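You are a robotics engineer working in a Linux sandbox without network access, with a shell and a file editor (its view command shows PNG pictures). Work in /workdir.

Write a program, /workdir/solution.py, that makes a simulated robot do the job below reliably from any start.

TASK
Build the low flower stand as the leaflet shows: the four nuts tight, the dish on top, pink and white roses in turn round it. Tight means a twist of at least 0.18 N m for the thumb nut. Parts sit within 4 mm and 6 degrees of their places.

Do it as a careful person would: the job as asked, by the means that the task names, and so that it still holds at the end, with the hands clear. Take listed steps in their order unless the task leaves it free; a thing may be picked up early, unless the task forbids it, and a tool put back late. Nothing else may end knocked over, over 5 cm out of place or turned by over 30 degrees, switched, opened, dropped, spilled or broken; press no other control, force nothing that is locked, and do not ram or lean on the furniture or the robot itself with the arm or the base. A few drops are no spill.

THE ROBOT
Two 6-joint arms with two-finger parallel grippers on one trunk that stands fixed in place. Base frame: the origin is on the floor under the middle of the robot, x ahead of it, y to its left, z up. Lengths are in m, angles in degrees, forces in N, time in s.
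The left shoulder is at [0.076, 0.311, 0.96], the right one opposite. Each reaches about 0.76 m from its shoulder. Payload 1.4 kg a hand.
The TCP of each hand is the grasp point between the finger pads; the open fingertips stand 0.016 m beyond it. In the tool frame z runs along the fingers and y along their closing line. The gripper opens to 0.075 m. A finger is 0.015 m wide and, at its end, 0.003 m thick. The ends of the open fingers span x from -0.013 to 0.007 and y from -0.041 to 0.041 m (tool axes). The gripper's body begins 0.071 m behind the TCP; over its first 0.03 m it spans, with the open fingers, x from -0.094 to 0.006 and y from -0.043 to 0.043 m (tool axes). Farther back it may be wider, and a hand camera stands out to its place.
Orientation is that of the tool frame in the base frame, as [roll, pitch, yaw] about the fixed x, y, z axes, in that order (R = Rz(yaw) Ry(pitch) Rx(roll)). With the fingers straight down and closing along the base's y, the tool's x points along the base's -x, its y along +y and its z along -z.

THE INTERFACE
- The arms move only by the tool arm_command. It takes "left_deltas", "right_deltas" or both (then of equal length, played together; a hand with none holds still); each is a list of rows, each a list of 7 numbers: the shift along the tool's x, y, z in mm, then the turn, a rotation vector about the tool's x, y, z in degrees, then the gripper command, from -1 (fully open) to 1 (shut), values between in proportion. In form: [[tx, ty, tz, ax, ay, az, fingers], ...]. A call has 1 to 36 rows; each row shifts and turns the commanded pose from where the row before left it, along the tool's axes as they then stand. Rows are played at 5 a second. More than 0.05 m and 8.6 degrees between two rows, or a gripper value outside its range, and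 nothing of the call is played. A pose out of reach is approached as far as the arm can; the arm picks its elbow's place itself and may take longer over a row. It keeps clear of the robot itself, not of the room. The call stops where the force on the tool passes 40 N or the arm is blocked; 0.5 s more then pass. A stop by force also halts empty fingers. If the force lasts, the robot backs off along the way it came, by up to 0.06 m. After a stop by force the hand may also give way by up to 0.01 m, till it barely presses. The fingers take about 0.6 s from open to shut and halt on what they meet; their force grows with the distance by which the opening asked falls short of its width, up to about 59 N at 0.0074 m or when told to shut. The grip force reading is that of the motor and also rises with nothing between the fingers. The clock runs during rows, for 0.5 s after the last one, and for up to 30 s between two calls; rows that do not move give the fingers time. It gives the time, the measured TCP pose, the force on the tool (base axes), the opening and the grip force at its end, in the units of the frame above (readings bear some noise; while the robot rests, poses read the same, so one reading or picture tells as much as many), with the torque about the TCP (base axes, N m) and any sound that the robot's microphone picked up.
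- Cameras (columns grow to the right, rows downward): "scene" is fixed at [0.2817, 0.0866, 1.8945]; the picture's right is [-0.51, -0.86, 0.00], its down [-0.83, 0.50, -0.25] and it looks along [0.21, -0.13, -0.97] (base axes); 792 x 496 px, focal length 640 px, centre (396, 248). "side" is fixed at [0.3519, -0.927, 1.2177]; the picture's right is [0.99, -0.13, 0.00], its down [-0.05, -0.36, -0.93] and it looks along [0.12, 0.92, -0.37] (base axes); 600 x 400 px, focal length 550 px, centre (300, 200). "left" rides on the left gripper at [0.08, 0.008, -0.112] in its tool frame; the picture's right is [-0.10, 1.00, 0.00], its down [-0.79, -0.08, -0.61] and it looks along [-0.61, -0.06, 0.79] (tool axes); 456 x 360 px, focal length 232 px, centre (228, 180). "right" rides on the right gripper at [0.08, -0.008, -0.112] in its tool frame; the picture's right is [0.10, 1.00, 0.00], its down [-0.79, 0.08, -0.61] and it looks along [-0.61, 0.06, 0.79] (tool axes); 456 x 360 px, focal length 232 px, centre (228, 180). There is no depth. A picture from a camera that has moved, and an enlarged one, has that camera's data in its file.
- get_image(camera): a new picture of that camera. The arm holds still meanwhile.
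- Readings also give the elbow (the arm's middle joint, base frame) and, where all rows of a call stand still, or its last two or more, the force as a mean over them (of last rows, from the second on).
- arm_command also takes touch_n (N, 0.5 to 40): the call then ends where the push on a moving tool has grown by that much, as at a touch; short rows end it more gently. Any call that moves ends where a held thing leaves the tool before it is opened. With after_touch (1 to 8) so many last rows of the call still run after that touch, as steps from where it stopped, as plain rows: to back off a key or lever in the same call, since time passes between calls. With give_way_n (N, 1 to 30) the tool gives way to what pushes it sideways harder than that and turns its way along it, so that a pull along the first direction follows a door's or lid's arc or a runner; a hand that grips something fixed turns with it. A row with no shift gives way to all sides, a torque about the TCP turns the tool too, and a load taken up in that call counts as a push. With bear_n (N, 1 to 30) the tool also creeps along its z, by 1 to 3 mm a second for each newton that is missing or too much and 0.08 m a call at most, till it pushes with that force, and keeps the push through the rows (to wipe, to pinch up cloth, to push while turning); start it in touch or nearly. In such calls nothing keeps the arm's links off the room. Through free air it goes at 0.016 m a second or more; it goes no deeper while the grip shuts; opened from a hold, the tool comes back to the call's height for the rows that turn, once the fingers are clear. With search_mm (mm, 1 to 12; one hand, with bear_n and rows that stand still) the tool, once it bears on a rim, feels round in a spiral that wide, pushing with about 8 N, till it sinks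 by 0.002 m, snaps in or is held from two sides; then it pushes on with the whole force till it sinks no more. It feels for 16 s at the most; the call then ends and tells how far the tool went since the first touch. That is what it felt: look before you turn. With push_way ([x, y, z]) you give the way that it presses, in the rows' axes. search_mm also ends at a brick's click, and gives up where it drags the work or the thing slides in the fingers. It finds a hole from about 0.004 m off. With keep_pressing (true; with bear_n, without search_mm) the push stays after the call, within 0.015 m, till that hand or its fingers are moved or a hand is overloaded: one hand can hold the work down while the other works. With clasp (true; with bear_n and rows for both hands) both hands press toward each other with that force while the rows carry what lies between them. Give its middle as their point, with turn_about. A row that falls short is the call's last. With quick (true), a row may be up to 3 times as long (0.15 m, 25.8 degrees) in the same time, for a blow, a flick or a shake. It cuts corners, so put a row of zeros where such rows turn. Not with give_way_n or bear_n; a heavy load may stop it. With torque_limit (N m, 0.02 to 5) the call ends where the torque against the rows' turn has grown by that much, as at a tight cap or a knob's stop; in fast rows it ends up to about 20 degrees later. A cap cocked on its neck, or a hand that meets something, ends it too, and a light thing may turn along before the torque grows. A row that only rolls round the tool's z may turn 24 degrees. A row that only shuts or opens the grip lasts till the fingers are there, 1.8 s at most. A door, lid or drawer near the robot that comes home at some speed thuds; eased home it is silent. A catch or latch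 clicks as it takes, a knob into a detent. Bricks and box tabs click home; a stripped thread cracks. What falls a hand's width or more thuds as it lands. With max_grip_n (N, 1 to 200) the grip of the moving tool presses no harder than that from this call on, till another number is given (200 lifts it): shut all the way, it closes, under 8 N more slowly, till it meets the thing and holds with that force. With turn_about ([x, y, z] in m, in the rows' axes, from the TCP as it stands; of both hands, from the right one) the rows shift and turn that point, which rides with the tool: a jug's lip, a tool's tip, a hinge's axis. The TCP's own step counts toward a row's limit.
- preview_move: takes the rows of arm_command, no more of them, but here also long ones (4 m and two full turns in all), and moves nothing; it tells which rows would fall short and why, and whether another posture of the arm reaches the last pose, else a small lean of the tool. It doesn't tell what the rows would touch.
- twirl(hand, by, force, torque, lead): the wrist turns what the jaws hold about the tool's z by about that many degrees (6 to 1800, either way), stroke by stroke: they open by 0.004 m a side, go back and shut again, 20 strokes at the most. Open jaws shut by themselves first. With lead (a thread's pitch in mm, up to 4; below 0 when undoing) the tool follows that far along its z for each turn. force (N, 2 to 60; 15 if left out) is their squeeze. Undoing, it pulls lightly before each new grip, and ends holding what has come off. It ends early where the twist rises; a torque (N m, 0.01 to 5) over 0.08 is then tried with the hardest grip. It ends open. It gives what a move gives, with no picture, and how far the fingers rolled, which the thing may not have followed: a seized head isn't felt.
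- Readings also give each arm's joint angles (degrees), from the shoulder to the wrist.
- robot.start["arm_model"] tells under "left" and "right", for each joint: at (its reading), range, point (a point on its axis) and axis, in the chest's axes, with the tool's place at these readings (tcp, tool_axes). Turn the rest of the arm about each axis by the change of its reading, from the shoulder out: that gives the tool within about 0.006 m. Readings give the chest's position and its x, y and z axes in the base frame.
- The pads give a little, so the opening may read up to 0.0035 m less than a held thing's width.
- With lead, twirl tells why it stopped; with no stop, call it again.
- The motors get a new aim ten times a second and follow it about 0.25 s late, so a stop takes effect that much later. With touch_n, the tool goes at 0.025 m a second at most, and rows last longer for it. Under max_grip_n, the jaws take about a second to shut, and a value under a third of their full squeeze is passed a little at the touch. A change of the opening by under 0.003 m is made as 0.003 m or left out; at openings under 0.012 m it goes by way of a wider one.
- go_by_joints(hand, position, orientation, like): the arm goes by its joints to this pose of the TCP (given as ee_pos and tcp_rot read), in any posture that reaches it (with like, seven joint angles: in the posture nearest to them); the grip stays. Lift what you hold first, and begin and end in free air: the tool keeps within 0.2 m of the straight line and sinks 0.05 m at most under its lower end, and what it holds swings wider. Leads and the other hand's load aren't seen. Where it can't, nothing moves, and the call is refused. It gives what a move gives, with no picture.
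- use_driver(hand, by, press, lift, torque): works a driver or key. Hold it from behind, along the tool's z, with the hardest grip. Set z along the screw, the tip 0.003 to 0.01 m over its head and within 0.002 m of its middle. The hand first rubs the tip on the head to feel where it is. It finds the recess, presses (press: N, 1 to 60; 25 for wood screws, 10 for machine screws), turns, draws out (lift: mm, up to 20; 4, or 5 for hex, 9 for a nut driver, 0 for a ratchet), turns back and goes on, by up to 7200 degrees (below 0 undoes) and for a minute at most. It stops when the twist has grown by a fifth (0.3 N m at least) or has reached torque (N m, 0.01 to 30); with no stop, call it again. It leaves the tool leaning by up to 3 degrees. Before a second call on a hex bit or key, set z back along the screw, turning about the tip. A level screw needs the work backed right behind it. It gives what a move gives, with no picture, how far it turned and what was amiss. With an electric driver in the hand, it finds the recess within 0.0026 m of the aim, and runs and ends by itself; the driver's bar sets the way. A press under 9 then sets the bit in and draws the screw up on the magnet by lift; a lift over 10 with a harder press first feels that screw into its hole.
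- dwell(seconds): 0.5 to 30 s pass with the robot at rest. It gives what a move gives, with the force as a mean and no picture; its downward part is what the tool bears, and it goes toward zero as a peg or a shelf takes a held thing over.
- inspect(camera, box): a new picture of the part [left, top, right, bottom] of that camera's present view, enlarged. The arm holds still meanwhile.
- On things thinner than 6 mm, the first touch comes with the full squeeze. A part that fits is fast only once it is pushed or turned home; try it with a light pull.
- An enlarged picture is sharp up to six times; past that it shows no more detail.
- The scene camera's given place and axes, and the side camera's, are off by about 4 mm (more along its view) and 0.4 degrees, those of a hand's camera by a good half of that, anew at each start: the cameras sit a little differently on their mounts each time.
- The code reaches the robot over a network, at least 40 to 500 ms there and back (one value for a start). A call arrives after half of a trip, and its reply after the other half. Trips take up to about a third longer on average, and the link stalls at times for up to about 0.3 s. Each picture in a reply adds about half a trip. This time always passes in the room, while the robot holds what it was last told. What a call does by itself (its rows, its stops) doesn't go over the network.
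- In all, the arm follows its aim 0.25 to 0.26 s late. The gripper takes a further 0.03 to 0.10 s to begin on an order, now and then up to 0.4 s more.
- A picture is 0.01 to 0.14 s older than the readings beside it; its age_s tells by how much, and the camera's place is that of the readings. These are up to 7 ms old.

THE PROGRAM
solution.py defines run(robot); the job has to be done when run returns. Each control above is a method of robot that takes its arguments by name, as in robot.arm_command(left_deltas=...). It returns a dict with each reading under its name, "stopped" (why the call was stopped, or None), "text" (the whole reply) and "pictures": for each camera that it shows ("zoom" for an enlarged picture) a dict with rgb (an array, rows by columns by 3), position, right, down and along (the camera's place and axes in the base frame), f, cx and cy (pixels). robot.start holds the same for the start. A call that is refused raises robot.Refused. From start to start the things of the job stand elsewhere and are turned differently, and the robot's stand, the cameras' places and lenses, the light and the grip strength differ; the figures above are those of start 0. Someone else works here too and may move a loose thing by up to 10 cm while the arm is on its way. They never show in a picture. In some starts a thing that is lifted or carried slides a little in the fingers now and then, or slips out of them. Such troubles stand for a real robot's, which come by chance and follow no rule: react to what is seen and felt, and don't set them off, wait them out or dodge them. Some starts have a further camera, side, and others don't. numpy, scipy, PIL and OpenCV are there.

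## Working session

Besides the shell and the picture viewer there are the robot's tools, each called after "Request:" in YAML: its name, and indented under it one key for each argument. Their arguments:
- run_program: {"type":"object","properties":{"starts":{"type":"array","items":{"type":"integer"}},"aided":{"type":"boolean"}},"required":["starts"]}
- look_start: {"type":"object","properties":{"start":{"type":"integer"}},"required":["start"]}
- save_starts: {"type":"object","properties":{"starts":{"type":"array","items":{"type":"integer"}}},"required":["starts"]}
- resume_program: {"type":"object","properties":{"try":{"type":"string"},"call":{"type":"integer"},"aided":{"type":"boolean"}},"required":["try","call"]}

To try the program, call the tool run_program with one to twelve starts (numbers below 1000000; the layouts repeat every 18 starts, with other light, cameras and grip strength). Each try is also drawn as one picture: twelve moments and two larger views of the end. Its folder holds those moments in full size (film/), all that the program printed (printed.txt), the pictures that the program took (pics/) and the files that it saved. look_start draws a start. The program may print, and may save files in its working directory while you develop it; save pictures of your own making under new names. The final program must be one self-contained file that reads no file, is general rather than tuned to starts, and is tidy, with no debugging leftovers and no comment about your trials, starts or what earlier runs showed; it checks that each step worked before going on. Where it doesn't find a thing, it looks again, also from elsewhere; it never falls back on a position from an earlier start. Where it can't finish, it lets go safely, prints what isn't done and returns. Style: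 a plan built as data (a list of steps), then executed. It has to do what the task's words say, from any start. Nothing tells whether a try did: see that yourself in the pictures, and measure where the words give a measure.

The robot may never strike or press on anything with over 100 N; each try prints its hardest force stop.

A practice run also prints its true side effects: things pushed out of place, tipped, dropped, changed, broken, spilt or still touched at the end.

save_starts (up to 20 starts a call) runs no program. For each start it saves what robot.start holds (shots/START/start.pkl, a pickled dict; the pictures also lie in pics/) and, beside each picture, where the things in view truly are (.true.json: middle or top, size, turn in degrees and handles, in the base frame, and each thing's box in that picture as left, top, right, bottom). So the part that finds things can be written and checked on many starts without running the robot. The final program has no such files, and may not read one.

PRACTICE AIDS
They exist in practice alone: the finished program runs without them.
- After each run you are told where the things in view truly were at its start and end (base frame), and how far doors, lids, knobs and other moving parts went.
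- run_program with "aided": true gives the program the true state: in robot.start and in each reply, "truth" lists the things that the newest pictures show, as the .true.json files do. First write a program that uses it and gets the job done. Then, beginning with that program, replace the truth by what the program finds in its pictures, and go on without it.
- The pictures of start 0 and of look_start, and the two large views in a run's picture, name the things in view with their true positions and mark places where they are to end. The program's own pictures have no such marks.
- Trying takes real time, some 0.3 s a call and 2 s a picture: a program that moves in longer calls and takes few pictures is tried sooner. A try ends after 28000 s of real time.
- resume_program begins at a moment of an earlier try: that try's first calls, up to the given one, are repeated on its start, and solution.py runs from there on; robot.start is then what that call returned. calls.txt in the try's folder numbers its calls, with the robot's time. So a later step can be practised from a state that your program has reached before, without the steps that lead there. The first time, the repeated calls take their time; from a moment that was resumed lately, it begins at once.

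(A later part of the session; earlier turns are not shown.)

```bash
cd /workdir; cat dev/work.py
```

```text
# ---------------------------------------------------------------- taking and placing

# Where on the fingers (tool x, z) the part's axis lies and how high on the part (mm), its width there and
# the opening to come with (mm), the squeeze and the part's weight (N), the tilts that may be used (degrees),
# the most that the hand may tilt over the table and the angle after which the part looks the same (degrees),
# how far it is lifted free, and how far it can slide in the fingers without leaving them (mm).
Grip = collections.namedtuple("Grip", "pinch height width opening squeeze weight tilts steepest period lift slide")
STEP = 7.5
AZIMUTHS = np.arange(0, 360, STEP)
GRIPS = {
    "post": Grip((0, 3), 82, 12, 30, 59, 0.6, range(61, 77, 3), 48, 90, 51, 75),
    "plate": Grip((6, 13), 7, 36, 56, 59, 2.7, range(35, 56, 3), 56, 90, 35, 8),
    "nut": Grip((6, 14), 5, 25, 42, 25, 0.7, range(30, 56, 5), 48, STEP, 25, 0),
    "dish": Grip((0, 3), 92, 40, 55, 30, 2.6, range(45, 76, 5), 80, 45, 30, 0),
    "rose": Grip((0, 6), 47, 38, 50, 15, 0.1, range(40, 76, 5), 48, STEP, 35, 0),
}
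FALLEN = {
    "post": GRIPS["post"]._replace(pinch=(-2, 13), tilts=range(61, 121, 6)),
    "nut": GRIPS["nut"]._replace(pinch=(0, 10), height=7, tilts=range(-54, 140, 8)),
    "dish": GRIPS["dish"]._replace(tilts=range(5, 86, 10)),
    "rose": GRIPS["rose"]._replace(tilts=range(40, 140, 8)),
}
BY_THE_FOOT = Grip((-3, 10), 9, 67.6, 75, 59, 2.6, range(126, 145, 6), 58, STEP, 30, 0)


def grip_of(part, grasp):
    """The grip that a grasp belongs to: an overturned dish is taken by its foot."""
    return BY_THE_FOOT if part.name == "dish" and grasp[2, 3] < 0.04 else GRIPS[part.name]


def hold(grip, azimuth, tilt):
    """The hand's pose in the frame of the part that it holds, from angles in degrees."""
    R = hand(azimuth * DEG, tilt * DEG, np.zeros(3))[:3, :3]
    return pose(R, (UP * grip.height - R @ (grip.pinch[0], 0, grip.pinch[1])) * MM)


def backed(T, distance):
    return shifted(T, -distance * T[:3, 2])


def around(p, radius, low, high):
    return p + np.array([(a * radius, b * radius, z) for a, b in CORNERS for z in (low, high)])


def astray(part):
    """Whether a part is loose, but doesn't stand on the table."""
    return not part.holder and (lean_of(part.T) > 3 * DEG or part.p[2] > TABLE + 2 * MM)


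def release_pose(part, place, grasp):
    """The pose in which a part is let go at a place. On the table it lies, or leans as far as the hand needs."""
    if place[2, 3] > TABLE + 1 * MM:
        return place
    tilt = math.atan2(-grasp[2, 0], -grasp[2, 2]) / DEG
    lean = tilt - np.clip(tilt - RESTS[part.name][0], -25, grip_of(part, grasp).steepest)
    return part.shape.rested(place[:3, :3] @ rot(grasp[:3, 1] * lean * DEG), place[:3, 3] + UP * 3 * MM * (abs(lean) > 1))


def resting_pose(part, T):
    """How a part comes to rest on the table when it is let go at T."""
    lean = min(RESTS[part.name], key=lambda rest: abs(rest * DEG - lean_of(T))) * DEG
    R = rot(unit(np.cross(UP, T[:3, 2])) * (lean - lean_of(T))) @ T[:3, :3]
    return part.shape.rested(R, np.append(apply(T, part.shape.bounds[0])[:2], TABLE))


class Handling:
    """Chooses how to hold parts, takes them, and brings them to a pose."""

    def __init__(self, room):
        self.room = room
        self.whim = 0.0  # how much chance has a say in the choice of a grasp, so that a new try differs from the last

    def ease(self, arm, part, H, opening):
        """How easily the hand gets to H, where it holds the part, and away: 0 or less if not at all."""
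        grip, room = GRIPS[part.name], self.room
        halfway, lifted, highest = (shifted(H, UP * rise * MM) for rise in (grip.lift / 2, grip.lift, grip.lift + grip.slide))
        if any(arm.chain.leeway(arm.chain.angles(X)) < 0 for X in (H, lifted)):
            return -1.0
        qs = [arm.solve(X) for X in (H, backed(H, 0.02), backed(H, 0.05), halfway, lifted)]
        leeway = min(arm.chain.leeway(q) for q in qs)
        if leeway < 2 * DEG:
            return -1.0
        gap = room.clearance(arm, qs, opening * MM, [part] + room.other(arm).bodies, False,
                             slack=grip.height < 10 or H[2, 3] < TABLE + 0.025).min()
        ease = min(gap / (10 * MM), leeway / (12 * DEG), 1.0) + 0.1 * gap / 0.03 + 0.1 * leeway
        ease *= 1 if arm.chain.leeway(arm.solve(highest)) > 2 * DEG else 0.7
        return ease * DICE.uniform(1 - self.whim, 1) if gap > 0 else -1.0

    def headroom(self, arm, H):
        """How far the hand can rise straight from H, up to the length by which its part may slide."""
        rises = np.linspace(0, GRIPS[arm.held.name].slide * MM, 6)
        qs = [arm.solve(shifted(H, UP * rise)) for rise in rises[1:]]
        gaps = self.room.clearance(arm, qs, arm.opening, self.room.other(arm).bodies, False)
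        return rises[np.argmin([arm.chain.leeway(q) > 2 * DEG and gap > 4 * MM for q, gap in zip(qs, gaps)] + [False])]

    def arcs(self, arm, nut, place, grasp):
        """From each azimuth, how many degrees a hand with this grasp can turn a nut at that place clockwise."""
        qs = {i: arm.solve(spun(place, azimuth) @ grasp) for i, azimuth in enumerate(AZIMUTHS)}
        qs = {i: q for i, q in qs.items() if arm.chain.leeway(q) > 4 * DEG}
        free = np.zeros(len(AZIMUTHS), bool)
        if qs:
            free[list(qs)] = self.room.clearance(arm, list(qs.values()), 46 * MM, [nut] + self.room.other(arm).bodies,
                                                 False, 0.012, True) > 6 * MM
        return STEP * np.array([min(np.argmin(np.roll(free, -i - 1)[::-1]) - 1, 20) for i in range(len(free))])

    def placings(self, arm, part, place, grasp, turns):
        """How easily a hand with this grasp holds the part at the place, turned by each of these angles."""
        opening = grip_of(part, grasp).width + 10
        eases = np.array([self.ease(arm, part, release_pose(part, spun(place, turn), grasp) @ grasp, opening) for turn in turns])
        if part.name == "nut" and place[2, 3] > TABLE + 0.1:
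            return np.minimum(1.5 * eases, self.arcs(arm, part, place, grasp) / 150)
        return eases

    def choose(self, arm, part, T, place):
        """The easiest grasp that takes the part from T to the place, after its ease."""
        usual, best = GRIPS[part.name], (-1.0, None)
        grip = FALLEN.get(part.name, usual) if lean_of(T) > 20 * DEG else usual
        if part.name == "dish" and lean_of(T) > 90 * DEG:
            grip = BY_THE_FOOT
        azimuths = AZIMUTHS[AZIMUTHS % (90 if part.name == "post" else STEP) == 0]
        for tilt in grip.tilts:
            liking, grasps = 1 - 0.008 * abs(tilt - usual.tilts[0]), [hold(grip, azimuth, tilt) for azimuth in azimuths]
            taking = np.array([self.ease(arm, part, T @ grasp, grip.opening) for grasp in grasps])
            if taking.max() * liking > max(best[0], 0):
                placing = self.placings(arm, part, place, grasps[0], azimuths)
                placing = np.array([placing[(azimuths - azimuth) % grip.period == 0].max() for azimuth in azimuths])
                eases = liking * np.minimum(taking, placing) * (0.8 + 0.2 * np.maximum(taking, placing).clip(0, 1))
                best = max(best, (eases.max(), grasps[np.argmax(eases)]), key=lambda option: option[0])
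        return best

    def handiest(self, parts, place):
        """Of all ways to bring one of these parts to the place: the best one's ease, grasp, arm and part."""
        options = []
        for arm, part in sorted(itertools.product(self.room.arms, parts), key=lambda pair: norm(pair[0].chain.origin - pair[1].p)):
            options.append((*self.choose(arm, part, part.T, place), arm, part))
            if options[-1][0] > 0.5 + self.whim:
                break
        return max(options, key=lambda option: option[0])

    def facing(self, arm, place):
        """The held part's pose at the place, turned by whole periods to where the arm holds it most easily, or None."""
        grasp = inv(arm.held.seat)
        turns = np.arange(0, 360, grip_of(arm.held, grasp).period)
        eases = self.placings(arm, arm.held, place, grasp, turns)
        return release_pose(arm.held, spun(place, turns[np.argmax(eases)]), grasp) if eases.max() > 0 else None

    def holding(self):
        return next((arm for arm in self.room.arms if arm.held), None)

    def fetch(self, parts, place):
        """Get one of these parts into a hand that can bring it to the place. Returns the arm and the part's goal."""
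        parts = list(filter(astray, parts)) or parts
        for _ in range(5):
            arm = self.holding()
            if not arm:
                ease, grasp, arm, part = self.handiest(parts, place)
                LOG('fetch', part.name, arm.side, round(ease, 2), part.p, None if grasp is None else round(math.atan2(-grasp[2, 0], -grasp[2, 2]) / DEG))
                if ease <= 0:
                    self.relay(parts, place)
                    continue
                self.take(arm, part, grasp)
            goal = self.facing(arm, place)
            if goal is not None:
                return arm, goal
            self.relay([arm.held], place)
        raise Trouble(f"no arm can bring a {parts[0].name} to its place")

    def relay(self, parts, place=None):
        """Set one of these parts down on the table, where an arm can take it on to the place."""
        room = self.room

        def handy(T):
            return place is None or RESTS[parts[0].name][0] or any(self.choose(arm, parts[0], T, place)[0] > 0.1 for arm in room.arms)

        for T in filter(handy, room.free_places(parts[0])[:100:2]):
            if not self.holding():
                ease, grasp, arm, part = self.handiest(parts, T)
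                if grasp is None:
                    break
                if ease <= 0:
                    continue
                LOG('relay grasp', arm.side, round(ease, 2), round(math.atan2(-grasp[2, 0], -grasp[2, 2]) / DEG))
                self.take(arm, part, grasp)
            arm = self.holding()
            goal = self.facing(arm, T)
            if goal is not None and (arm.held.name != "dish" or handy(resting_pose(arm.held, goal))):
                LOG('RELAY', arm.held.name, goal[:3, 3], round(lean_of(goal) / DEG))
                return self.set_down(arm, goal)
        raise Trouble(f"no arm can bring a {parts[0].name} to its place")

    def set_down(self, arm, goal):
        """Let the held part down on the table, and see where it has come to rest."""
        room, part = self.room, arm.held
        room.travel(arm, shifted(goal, UP * (0.02 + arm.slide * max(goal[2, 2], 0))) @ inv(part.seat))
        room.look([arm], None, {part: doubt(2, 2)})
        self.sink(arm, goal, 1.0)
        self.let_go(arm, None)
        if part.name == "dish" and astray(part):
            arm.glide(backed(arm.hand.T, 0.05), 0.005)
        part.lost = True
        room.review()

    def grip(self, arm, part, grasp):
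        """Close in on a part by the hand's own camera, and shut the fingers on it."""
        room, grip = self.room, grip_of(part, grasp)
        room.park(room.other(arm))
        arm.open_to(grip.opening * MM)
        room.travel(arm, backed(part.T @ grasp, 0.05))
        rack = part.holder if part.holder and part.holder.name in CONTENTS else part
        free = {rack: doubt(3, 4, 3, 3) if astray(part) else doubt(2, 1, 0.01, 0.01)}
        free.setdefault(part, doubt(0.7, 1, 0.01, 0.5))
        for distance in (0.015, 0):
            counts = room.look([arm], around(np.append((part.T @ grasp)[:2, 3] if astray(part) else part.p[:2], part.p[2]), 0.06, 0, 0.1), free)
            seen, found = np.sum([tally(counts, body=body) for body in room.family(rack)], axis=0)
            if found < max(8, {"nut": 0.25, "rose": 0.3}.get(part.name, 0.4) * seen):
                part.lost = not part.holder
                raise Trouble(f"the {part.name} is not where it was")
            arm.glide(backed(part.T @ grasp, distance))
        arm.settle(part.T @ grasp, 1.5 * MM)
        LOG('settle miss', twist_to(arm.hand.T, part.T @ grasp) / U, arm.trim / DEG)
        arm.shut(grip.squeeze)
        LOG('shut', arm.opening, arm.reply[arm.side + '_gripper_force'], twist_to(arm.hand.T, part.T @ grasp) / U)
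        if abs(arm.opening - (grip.width - 1) * MM) > 4 * MM:
            raise Trouble(f"the {part.name} is not between the fingers")
        part.T = shifted(part.T, -arm.hand.T[:3, 1] * apply(inv(arm.hand.T), apply(part.T, UP * grip.height * MM))[1])
        arm.carry(part, grip)

    def take(self, arm, part, grasp):
        self.grip(arm, part, grasp)
        lifted = shifted(arm.hand.T, UP * GRIPS[part.name].lift * MM)
        arm.glide(shifted(lifted, UP * self.headroom(arm, lifted)), 0.006)
        LOG('lifted', arm.opening, arm.reply[arm.side + '_gripper_force'])

    def sight(self, arm, points, unsure=1.0):
        """Measure the held part against the stand round these points, from both hands. Returns whether it shows."""
        room = self.room
        counts = room.look([arm, room.other(arm)], points, {arm.held: doubt(1.2 * unsure, unsure)})
        seen, found = np.sum([tally(counts, body=body) for body in room.outlined(room.named("base")[0])], axis=0)
        if found < 0.35 * seen:
            raise Trouble("the stand is not where it was")
        seen, found = tally(counts, body=arm.held)
        return found > max(12, 0.45 * seen)

    def allow_for_slide(self, arm):
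        """See whether a post has slid in the fingers; what looks so is checked before another background."""
        post, room = arm.held, self.room
        slide = room.slide_of(arm) if post.name == "post" else 0.0
        for _ in range(2):
            if slide == math.inf and self.shift(arm, [UP * 0.03, UP * 0.015]):
                slide = room.slide_of(arm)
        if slide == math.inf:
            raise Trouble("the post's foot is not seen to hang free")
        if slide > 4 * MM:
            step = 0.015 * unit(np.cross(UP, post.p - room.other(arm).camera.p))
            if self.shift(arm, [step, -step]):
                slide = min(slide, room.slide_of(arm))
            post.T = post.T @ upright(-UP * max(slide, 0))
            LOG('SLID', slide)

    def shift(self, arm, steps):
        """Move the held part by the first of these steps that there is room for. Returns whether there is one."""
        for step in steps:
            if self.fits(arm, shifted(arm.held.T, step)):
                arm.glide(shifted(arm.hand.T, step))
                return True
        return False

    def check_hold(self, arm, points):
        """See how the held part lies in the fingers."""
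        self.allow_for_slide(arm)
        if not (self.sight(arm, points, 2) or self.sight(arm, points, 3)):
            raise Trouble(f"the {arm.held.name} is not seen in the fingers")

    def fits(self, arm, T):
        """Whether the arm can hold its part at T."""
        q = arm.solve(T @ inv(arm.held.seat))
< truncated lines 279-405 >
...   part.T = goal
        seen, found = tally(room.look([arm, room.other(arm)], points, {part: doubt(1.0, 1.0)}), body=part)
        LOG('left', part.name, found, seen)
        if found < 0.3 * seen or not self.sits(part, goal, 1.5):
            part.ride(None)
            raise Trouble(f"the {part.name} has not stayed in its place")
        part.T = spun(goal, wrap(yaw_of(part.T) - yaw_of(goal)) / DEG * (part.name == "dish"))

    def take_stock(self):
        """Find the things, and how the hands and their cameras truly lie."""
        room = self.room
        for arm in room.arms:
            room.park(arm)
            room.find_fingers(arm)
        room.survey()
        for arm in room.arms:
            room.calibrate(arm)
        self.sockets = sorted(SOCKETS, key=lambda socket: -norm(apply(self.base.T, socket)[:2]))

    def fit_post(self, number):
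        """Set a post's lowest corner into the socket, push it into the socket's corner, and stand it up there."""
        place = self.on_base(self.sockets[number] + UP * SOCKET_FLOOR)
        if self.fitted("post", place):
            return
        arm, goal = self.fetch(self.loose("post"), place)
        post, mouth = arm.held, shifted(goal, UP * (SOCKET_TOP - SOCKET_FLOOR))
        points = around(mouth[:3, 3], 0.02, -0.02, 0.06)
        self.carry(arm, shifted(mouth, UP * 0.015), points)

        def leaning(corner, inside, lean, height):
            R = rot(np.cross(UP, unit(corner)) * lean * DEG)
            return pose(R @ mouth[:3, :3], mouth[:3, 3] + (corner * (6 - inside) + UP * height - R @ corner * 6) * MM)

        corners = sorted((mouth[:3, :3] @ (a, b, 0) for a, b in CORNERS), key=lambda way: way @ arm.hand.T[:3, 2])
        for corner in [way for way in corners if self.fits(arm, leaning(way, 3, 10, 2))][:2] * 2:
            self.hover(arm, leaning(corner, 3, 10, 3), points, 1.5 * MM)
            self.press(arm, [(leaning(corner, 3, 10, -1), -1.5 * s * UP) for s in (0.3, 0.6, 1, 1, 1)]
                       + [(leaning(corner, 3 - 3 * s, 10, -2), 1.3 * s * corner - 1.5 * UP) for s in (0.2, 0.4, 0.6, 0.8, 1, 1, 1, 1)]
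                       + [(leaning(corner, 0, 10 - 10 * s, -3), (1.3 - 0.5 * s) * corner - (1.5 + s) * UP) for s in np.linspace(0.1, 1, 10)]
                       + [(leaning(corner, 0, 0, -5), s * corner - 2.5 * UP) for s in (0.55, 0.3, 0, 0, 0)])
            miss = twist_to(mouth, post.T)
            LOG('entered', miss / U)
            if miss[2] < -5 * MM and norm(miss[:2]) < 8 * MM:
                self.sink(arm, goal, 4)
                if self.sight(arm, points) and self.sits(post, goal):
                    return self.leave(arm, self.base, goal, points)
            self.raise_to(arm, shifted(mouth, UP * 0.014), points)
        raise Trouble("the post does not go into its socket")

    def lay_plate(self):
        place = self.on_base(UP * (SOCKET_FLOOR + SHOULDER))
        if not self.fitted("plate", place):
            arm, goal = self.fetch(self.loose("plate"), place)
            points = around(goal[:3, 3], 0.085, -0.04, 0.03)
            self.carry(arm, shifted(goal, UP * 0.026), points)
            self.lower(arm, goal, STUD_TIP - SHOULDER, points, 3)
            self.leave(arm, self.base, goal, points)

    def start_nut(self, place):
        """Set a nut on its stud and give it its first turn. Returns the arm, which is still round the nut."""
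        arm, goal = self.fetch(self.loose("nut"), shifted(place, UP * THREAD))
        nut, points = arm.held, around(place[:3, 3], 0.03, -0.02, 0.03)
        self.carry(arm, shifted(goal, UP * 0.02), points)
        self.lower(arm, goal, STUD_TIP - SHOULDER - PLATE_TOP - THREAD, points, 1.5)
        grasp = inv(nut.seat)
        path = self.swing(arm, goal, grasp, 0, -max(self.arcs(arm, nut, goal, grasp)[0], STEP))
        self.make_room(arm, path)
        arm.follow(path, force=-1.5 * UP)
        arm.release(self.base)
        nut.T = goal
        return arm

    def swing(self, arm, T, grasp, start, end):
        return [arm.solve(spun(T, azimuth) @ grasp) for azimuth in np.linspace(start, end, int(abs(end - start) / 8) + 2)]

    def make_room(self, arm, path):
        if self.room.clearance(arm, path, 46 * MM, self.room.things, False).min() < 15 * MM:
            self.room.park(self.room.other(arm))

    def nut_height(self, arm, nut, place):
        """How far the nut stands above its seat."""
        nut.T, helper = upright((*place[:2, 3], nut.p[2])), self.room.other(arm)
        for unsure in (1.5, 4):
            counts = self.room.look([arm] + [helper] * (not self.room.parked(helper)), around(place[:3, 3], 0.04, -0.03, 0.03),
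                                    {nut: doubt(unsure / 3, 1, unsure)})
            seen, found = tally(counts, body=nut)
            LOG('height', twist_to(place, nut.T)[:5] / U[:5], seen, found)
            if found > max(10, 0.4 * seen):
                return nut.p[2] - place[2, 3]
        nut.ride(None)
        raise Trouble("the nut is not seen on its stud")

    def best_stroke(self, arms, nut, place):
        """The longest stroke on a nut: its arc, arm, grasp and first pose."""
        grip, level, strokes = GRIPS["nut"]._replace(pinch=(5, 15)), shifted(place, UP * 1 * MM), []
        for arm, tilt in itertools.product(arms, grip.tilts):
            arcs = self.arcs(arm, nut, level, hold(grip, 0, tilt))
            strokes.append((arcs.max(), arm, hold(grip, 0, tilt), spun(level, AZIMUTHS[np.argmax(arcs)])))
        return max(strokes, key=lambda stroke: stroke[0] * DICE.uniform(1 - self.whim, 1))

    def screw_nut(self, number):
        """Run a nut down in light strokes, and tighten it with the hardest grip."""
        room, place = self.room, self.on_base(self.sockets[number] + UP * (SOCKET_FLOOR + SHOULDER + PLATE_TOP))
        starter = None if self.fitted("nut", place) else self.start_nut(place)
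        nut = self.fitted("nut", place)
        arc, arm, grasp, start = self.best_stroke(room.arms, nut, place)
        if starter and self.best_stroke([starter], nut, place)[0] >= 0.7 * arc:
            arc, arm, grasp, start = self.best_stroke([starter], nut, place)
        LOG('arc', arm.side, round(math.atan2(-grasp[2, 0], -grasp[2, 2]) / DEG), round(wrap(yaw_of(start)) / DEG), arc)
        if arc < 3 * STEP:
            raise Trouble("no hand has room to turn the nut")
        if arm is not starter or arm.hand.T[2, 0] > -0.3:
            self.withdraw()
            arm.open_to(46 * MM)
            entry = max((spun(start, -turn) @ grasp for turn in np.arange(0, arc, STEP)), key=lambda H: self.ease(arm, nut, H, 46))
            room.travel(arm, backed(entry, 0.04))
            self.nut_height(arm, nut, place)
            arm.glide(entry)
        self.make_room(arm, self.swing(arm, start, grasp, 0, -arc))
        height = nut.p[2] - place[2, 3]
        for stroke in range(int(10 * 360 / arc)):
            if stroke % 4 == 3:
                height = self.nut_height(arm, nut, place)
            arm.open_to(46 * MM, later=True)
            ahead = apply(inv(start), arm.hand.p + arm.hand.T[:3, 2])
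            path = self.swing(arm, start, grasp, (math.atan2(ahead[1], ahead[0]) / DEG - 90) % -360 + 90, 0)
            arm.follow(path, 0.06, quick=True, max_grip_n=200)
            LOG('back', twist_to(arm.pose_at(path[-1]), arm.hand.T) / U, arm.trim / DEG)
            arm.learn_trim(path[-1])
            arm.get_in_step(anyway=norm(arm.hand.p - arm.pose_at(path[-1])[:3, 3]) > 7 * MM)
            if height > 0.2 * MM:
                turn, starting = min(arc, 360 * height / PITCH), height > THREAD - 1 * MM
                arm.open_to((GRIPS["nut"].width - 2.5) * MM, later=True)
                path = self.swing(arm, start, grasp, 0, -turn)
                arm.follow(path, 0.033 if starting else 0.05, force=-(1.5 if starting else 0.3) * UP, quick=not starting)
                LOG('stroke', stroke, twist_to(arm.pose_at(path[-1]), arm.hand.T) / U, arm.wrench, arm.opening, arm.reply[arm.side + '_gripper_force'])
                height -= PITCH * turn / 360
                nut.T = shifted(place, UP * max(height, 0))
            elif self.tighten(arm, self.swing(arm, start, grasp, 0, -arc)):
                break
        else:
            raise Trouble("the nut does not get tight")
        arm.open_to(46 * MM)
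        arm.glide(backed(arm.hand.T, 0.05))
        if abs(self.nut_height(arm, nut, place)) > 1.5 * MM:
            raise Trouble("the nut is not down on the plate")
        nut.T = place

    def tighten(self, arm, path):
        """Turn along the path bit by bit with the hardest grip. Returns whether the twist has shown the nut tight."""
        arm.open_to(0, later=True)
        twists = []
        for q in path[1:]:
            if arm.play([q + arm.offset(q)]):
                return False
            LOG('  twist', arm.wrench, twist_to(arm.pose_at(q), arm.hand.T) / U, arm.opening)
            if arm.wrench[5] > TIGHT:
                arm.shiver(q, size=1.0, rows=6)
                LOG('  shivered', arm.wrench, twist_to(arm.pose_at(q), arm.hand.T) / U)
                twists.append(arm.wrench[5])
                if max(twists) > TIGHT or sum(twist > FAIRLY_TIGHT for twist in twists) > 1:
                    return True
        return False

    def set_dish(self):
        plate = self.room.named("plate")[0]
        place = plate.T @ upright(UP * PLATE_TOP)
        if not self.fitted("dish", place):
            arm, goal = self.fetch(self.loose("dish"), place)
            points = around(goal[:3, 3], 0.075, -0.01, 0.09)
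            self.carry(arm, shifted(goal, UP * 0.036), points)
            self.lower(arm, goal, BOSS_TOP - PLATE_TOP, points, 3)
            self.leave(arm, plate, goal, points)

    def square_dish(self):
        """The dish's pose, turned by whole holes to where its axes come nearest to the base's."""
        dish = self.room.named("dish")[0]
        return spun(dish.T, 45 * round(wrap(yaw_of(self.base.T) - yaw_of(dish.T)) / (45 * DEG)))

    def rose_place(self, number):
        return self.square_dish() @ upright(HOLES[number] + UP * (FOAM - STEM_DEPTH))

    def plant_rose(self, tint, number):
        room, dish = self.room, self.room.named("dish")[0]
        if not self.fitted("rose", self.rose_place(number)):
            arm, goal = self.fetch(self.loose("rose", tint), self.rose_place(number))
            seat, points = inv(dish.T) @ goal, around(goal[:3, 3], 0.04, 0.01, 0.09)
            self.carry(arm, shifted(goal, UP * (STEM_DEPTH + 0.012)), points)
            room.look([arm, room.other(arm)], around(dish.p, 0.085, -0.02, 0.09), {dish: doubt(0.5, 1.0, 0.01, 0.01)})
            LOG('dish', dish.p, wrap(yaw_of(dish.T) - yaw_of(self.base.T), 45 * DEG) / DEG)
            self.lower(arm, dish.T @ seat, STEM_DEPTH, points, 2)
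            self.leave(arm, dish, dish.T @ seat, points)

    def check_top(self):
        """Look the top over from both hands. Set in anew a rose that doesn't sit, and turn the dish true."""
        room, dish = self.room, self.room.named("dish")[0]
        points = around(dish.p, 0.085, -0.02, 0.1)
        for _ in range(4):
            for tint, number in ROSES:
                self.plant_rose(tint, number)
            for arm in room.arms:
                room.glance(arm, dish.p + UP * 0.03, 32, 0.3)
            seen, found = tally(room.look(room.arms, points, {dish: doubt(0.5, 2, 0.01, 0.01)}), body=dish)
            if found < max(40, 0.4 * seen):
                raise Trouble("the dish is not seen on the plate")
            seats = {rose: rose.seat for rose in room.named("rose")}
            counts = room.look(room.arms, points, {rose: doubt(1, 1, 2) for rose in seats})
            for rose, seat in seats.items():
                seen, found = tally(counts, body=rose)
                LOG('top rose', found, seen)
                if seen > 25 and (found < 0.2 * seen or not self.sits(rose, dish.T @ seat, 2)):
                    rose.ride(None)
                else:
                    rose.seat = seat
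            error = wrap(yaw_of(self.base.T) - yaw_of(self.square_dish())) / DEG
            LOG('top', error)
            if not all(rose.holder for rose in seats):
                room.review()
            elif abs(error) > 2:
                self.turn_dish(spun(dish.T, error), points)
            else:
                return
        raise Trouble("the top does not come right")

    def turn_dish(self, goal, points):
        """Turn the dish on its boss by the flower in its middle."""
        dish, plate = self.room.named("dish")[0], self.room.named("plate")[0]
        ease, grasp, arm, _ = self.handiest([dish], goal)
        if ease <= 0:
            raise Trouble("no hand has room to turn the dish")
        self.grip(arm, dish, grasp)
        arm.load = 0.0
        arm.shiver(arm.solve(upright(dish.p, yaw_of(goal)) @ inv(dish.seat)))
        self.let_go(arm, plate)
        dish.T = goal

    def do(self, action, *details):
        """Do a step; where it goes wrong, clear the view, look round and try another way. Returns whether it is done."""
        for attempt in range(8):
            self.whim = min(0.2 * attempt, 0.6)
            try:
                if attempt:
                    self.withdraw()
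                if self.sockets:
                    self.room.review()
                if attempt % 3 == 0 and attempt and self.holding():
                    self.relay([self.holding().held])
                action(self, *details)
                return True
            except (Trouble, self.room.robot.Refused, ValueError) as trouble:
                LOG('TROUBLE', trouble, '' if isinstance(trouble, Trouble) else __import__('traceback').format_exc())
                print("Trouble:", trouble)
        return False

    def clear_away(self):
        """Set down what is still in a hand, and park both."""
        self.withdraw()
        if self.holding():
            self.relay([self.holding().held])
            self.withdraw()


ROSES = [("pink", number) for number in (0, 2, 4, 6)] + [("white", number) for number in (1, 3, 5, 7)]
PLAN = [
    ("finding the things", Builder.take_stock),
    *[(f"post {number + 1}", Builder.fit_post, number) for number in range(4)],
    ("the plate", Builder.lay_plate),
    *[(f"nut {number + 1}", Builder.screw_nut, number) for number in range(4)],
    ("the dish", Builder.set_dish),
    *[(f"the {tint} rose in hole {number + 1}", Builder.plant_rose, tint, number) for tint, number in ROSES],
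    ("the last check", Builder.check_top),
]


def run(robot):
    builder = Builder(Room(robot))
    undone = list(itertools.dropwhile(lambda step: builder.do(*step[1:]), PLAN))
    for thing in builder.room.things:
        thing.lost = False
    if not builder.do(Builder.clear_away):
        print("The hands are not clear.")
    print("Not done: " + ", ".join(step[0] for step in undone) if undone else "The flower stand is built.")
```

```bash
cd /workdir; ps aux | grep python | head; tail -20 /tmp/o0/log.txt | cut -c1-200; grep -n "START\|TROUBLE\|FAIL" /tmp/o0/log.txt | tail -20; ls -la /tmp/o0 /tmp/t3a.txt; sed -n 276,408p dev/work.py
```

```text
agent    10919  0.0  0.0   7696  3260 ?        S    16:56   0:00 timeout 560 python /tmp/t3.py 0 5 14 16 9
agent    11033  0.0  0.0   4320  2652 ?        S    16:58   0:00 grep python
[0 0] stroke 8 [ 1.99  2.23  1.04 -0.75 -0.44 -0.24] [0 0 0 0 0 0] 0.0245 0
[0 0] back [-0.   -0.   -0.01  0.    0.    0.  ] [ 0.25 -0.8   0.6  -0.65 -0.35  0.45]
[0 0] stroke 9 [ 1.99  2.23  1.04 -0.75 -0.44 -0.24] [0 0 0 0 0 0] 0.0245 0
[0 0] back [-0. -0. -0.  0.  0.  0.] [ 0.25 -0.8   0.6  -0.65 -0.35  0.45]
[0 0] stroke 10 [ 1.99  2.23  1.04 -0.75 -0.44 -0.24] [0 0 0 0 0 0] 0.0245 0
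[0 0] back [-0. -0. -0.  0.  0.  0.] [ 0.25 -0.8   0.6  -0.65 -0.35  0.45]
[0 0] stroke 11 [ 1.99  2.23  1.04 -0.75 -0.44 -0.24] [0 0 0 0 0 0] 0.0245 0
[0 0] back [-0. -0. -0.  0.  0.  0.] [ 0.25 -0.8   0.6  -0.65 -0.35  0.45]
[0 0] stroke 12 [ 1.99  2.23  1.04 -0.75 -0.44 -0.24] [0 0 0 0 0 0] 0.0245 0
[0 0] back [-0. -0. -0.  0.  0.  0.] [ 0.25 -0.8   0.6  -0.65 -0.35  0.45]
[0 0] stroke 13 [ 1.99  2.23  1.05 -0.75 -0.44 -0.24] [0 0 0 0 0 0] 0.0245 0
[0 0] back [-0. -0. -0.  0.  0.  0.] [ 0.25 -0.8   0.6  -0.65 -0.35  0.45]
[0 0] stroke 14 [ 1.99  2.23  1.05 -0.75 -0.44 -0.24] [0 0 0 0 0 0] 0.0245 0
[0 0] back [-0. -0. -0.  0.  0.  0.] [ 0.25 -0.8   0.6  -0.65 -0.35  0.45]
[0 0]   twist [0 0 0 0 0 0] [ 0.9   1.06  3.7  -0.52 -0.29 -0.16] 0.0245
[0 0]   twist [0 0 0 0 0 0] [ 0.79  1.19  3.75 -0.48 -0.34 -0.2 ] 0.0245
[0 0]   twist [0 0 0 0 0 0] [ 0.71  1.28  3.84 -0.45 -0.4  -0.24] 0.0245
[0 0] DONE nut 3 0
[0 0] route left 0 0 [30. 30.]
[0 0] route right 0 0 [30. 30.]
1:[0 0] START 0
562:[0 0] START 5
-rw-r--r-- 1 agent agent   10 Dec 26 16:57 /tmp/t3a.txt

/tmp/o0:
total 60
drwxr-xr-x  2 agent agent  4096 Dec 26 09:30 .
drwxrwxrwt 18 root  root   4096 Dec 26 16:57 ..
-rw-r--r--  1 agent agent 50764 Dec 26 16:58 log.txt
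    def fits(self, arm, T):
        """Whether the arm can hold its part at T."""
        q = arm.solve(T @ inv(arm.held.seat))
        return arm.chain.leeway(q) > 2 * DEG and self.room.clearance(arm, [q], arm.opening, load=False, slack=True)[0] > 2 * MM

    def carry(self, arm, T, points):
        """Bring the held part to T, high enough to clear the stand had it slid, with the other hand's camera on these points."""
        arm.slide = self.headroom(arm, T @ inv(arm.held.seat))
        self.room.travel(arm, shifted(T, UP * arm.slide) @ inv(arm.held.seat))
        if arm.held.name == "post":
            self.room.watch(arm, points)
            self.allow_for_slide(arm)
            if self.fits(arm, T):
                arm.glide(T @ inv(arm.held.seat))
        self.room.watch(arm, points)
        self.check_hold(arm, points)

    def hover(self, arm, T, points, within):
        """Bring the held part to T, in free air, by what both hands' cameras show."""
        part = arm.held
        if not self.fits(arm, T):
            raise Trouble(f"the {part.name} lies badly in the fingers")
        arm.glide(T @ inv(part.seat), 0.005)
        for _ in range(5):
            arm.settle(T @ inv(part.seat), within, 3, part.seat)
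            if norm(part.p - T[:3, 3]) > 15 * MM:
                raise Trouble(f"the {part.name} is held up on its way")
            self.sight(arm, points)
            miss = twist_to(part.T, T)
            LOG('hover', miss / U, arm.trim / DEG)
            if norm(miss[:2]) < 1.3 * within and abs(miss[2]) < 3.5 * MM and norm(miss[3:]) < 1.3 * DEG:
                return
        if norm(miss[:2]) > 3 * within or abs(miss[2]) > 7 * MM:
            raise Trouble(f"the {part.name} does not come to rest over its place")

    def press(self, arm, steps):
        """Go through (part pose, force) steps, pushing at the held part's foot."""
        seat = arm.held.seat
        if arm.bear([(T @ inv(seat), force) for T, force in steps], seat[:3, 3]):
            raise Trouble(f"the {arm.held.name} met something")

    def sink(self, arm, goal, force):
        """Let the held part down to its goal, press it home, and ease off."""
        part = arm.held
        heights = np.linspace(part.p[2] - goal[2, 3], 0, int(abs(part.p[2] - goal[2, 3]) / (2 * MM)) + 2)
        self.press(arm, [(shifted(goal, UP * z), -UP * ramp(heights[0] - z, 8 * MM, 14 * MM)) for z in heights]
                   + [(goal, -force * s * UP) for s in (0.3, 0.6, 1, 1, 1, 1)])
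        LOG('sunk', twist_to(goal, part.T) / U)
        arm.load = 0.0
        self.press(arm, [(shifted(goal, UP * (part.p[2] - goal[2, 3])), -force * s * UP) for s in (0.6, 0.3, 0.1, 0.1, 0.1)])

    def dips(self, arm, mouth):
        """Whether the held part goes past this pose under the lightest of pushes."""
        self.press(arm, [(shifted(mouth, -UP * depth * MM), np.zeros(3)) for depth in (-2, 0, 1, 2, 3, 4, 5, 6, 7, 8, 9, 9, 9)])
        LOG('dipped', twist_to(mouth, arm.held.T) / U)
        return arm.held.p[2] < mouth[2, 3] - 4 * MM

    def sits(self, part, goal, leniency=1.0):
        miss = twist_to(goal, part.T) / leniency
        LOG('sits', part.name, miss * leniency / U)
        return norm(miss[:2]) < 4 * MM and -3.5 * MM < miss[2] < 1.8 * MM and norm(miss[3:5]) < 2.5 * DEG

    def raise_to(self, arm, T, points):
        """After a miss, lift the held part straight up to the height of T."""
        arm.load = GRIPS[arm.held.name].weight
        for _ in range(2):
            arm.glide(shifted(arm.hand.T, UP * max(T[2, 3] - arm.held.p[2], 0)), 0.005)
            self.check_hold(arm, points)
            if arm.held.p[2] > T[2, 3] - 5 * MM:
                break

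    def lower(self, arm, goal, height, points, force):
        """Let the held part down from that height onto its goal. A part that a miss would upset is tried lightly first."""
        part, mouth = arm.held, shifted(goal, UP * height)
        way = (1.1 if part.name == "rose" else 2.2) * MM * unit((part.p - arm.camera.p) * [1, 1, 0])
        for aside in (0 * way, 0 * way, way, -way, np.cross(UP, way), np.cross(way, UP)):
            self.hover(arm, shifted(mouth, aside + UP * 4 * MM), points, 1.0 * MM)
            if part.name != "rose" or self.dips(arm, shifted(mouth, aside)):
                self.sink(arm, shifted(goal, aside), force)
                if self.sight(arm, points) and self.sits(part, goal):
                    return
            self.raise_to(arm, shifted(mouth, UP * 0.009), points)
        raise Trouble(f"the {part.name} does not go onto its place")

    def let_go(self, arm, holder):
        width = grip_of(arm.held, inv(arm.held.seat)).width
        arm.release(holder)
        arm.open_to((width + 10) * MM)
        arm.glide(backed(arm.hand.T, 0.05))

    def withdraw(self):
        """Take both hands clear of the things, and the empty ones out of the way."""
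        room = self.room
        for arm in sorted(room.arms, key=lambda arm: room.clearance(arm, [arm.q], arm.opening)[0]):
            arm.trim, arm.load = np.zeros(6), GRIPS[arm.held.name].weight if arm.held else 0.0
            arm.get_in_step(anyway=True)
            if not arm.held and arm.opening > WIDE * (1 - arm.fingers) / 2 + 1.5 * MM:
                arm.open_to(arm.opening + 10 * MM)
            if room.clearance(arm, [arm.q], arm.opening)[0] < 5 * MM:
                arm.glide(shifted(arm.hand.T, UP * GRIPS[arm.held.name].lift * MM) if arm.held else backed(arm.hand.T, 0.04))
            room.park(arm)


# ---------------------------------------------------------------- the steps of the leaflet

class Builder(Handling):
    """Each step leaves alone what is done already, so that it can be tried again."""

    sockets = ()

    @property
    def base(self):
        return self.room.named("base")[0]

    def loose(self, name, tint=None):
        """The parts of a kind that are not yet in the stand."""
        return [part for part in self.room.named(name) if self.base not in part.lineage() and part.tint == tint]

    def fitted(self, name, place):
        """The part of that kind that the stand has at this place, or None."""
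        return next((part for part in self.room.family(self.base) if part.name == name and norm(part.p - place[:3, 3]) < 0.015), None)

    def on_base(self, offset):
        return self.base.T @ upright(offset)

    def leave(self, arm, holder, goal, points):
        """Let go of the part, and see that it stays at its goal."""
        room, part = self.room, arm.held
        self.let_go(arm, holder)
        part.T = goal
        seen, found = tally(room.look([arm, room.other(arm)], points, {part: doubt(1.0, 1.0)}), body=part)
        LOG('left', part.name, found, seen)
        if found < 0.3 * seen or not self.sits(part, goal, 1.5):
```

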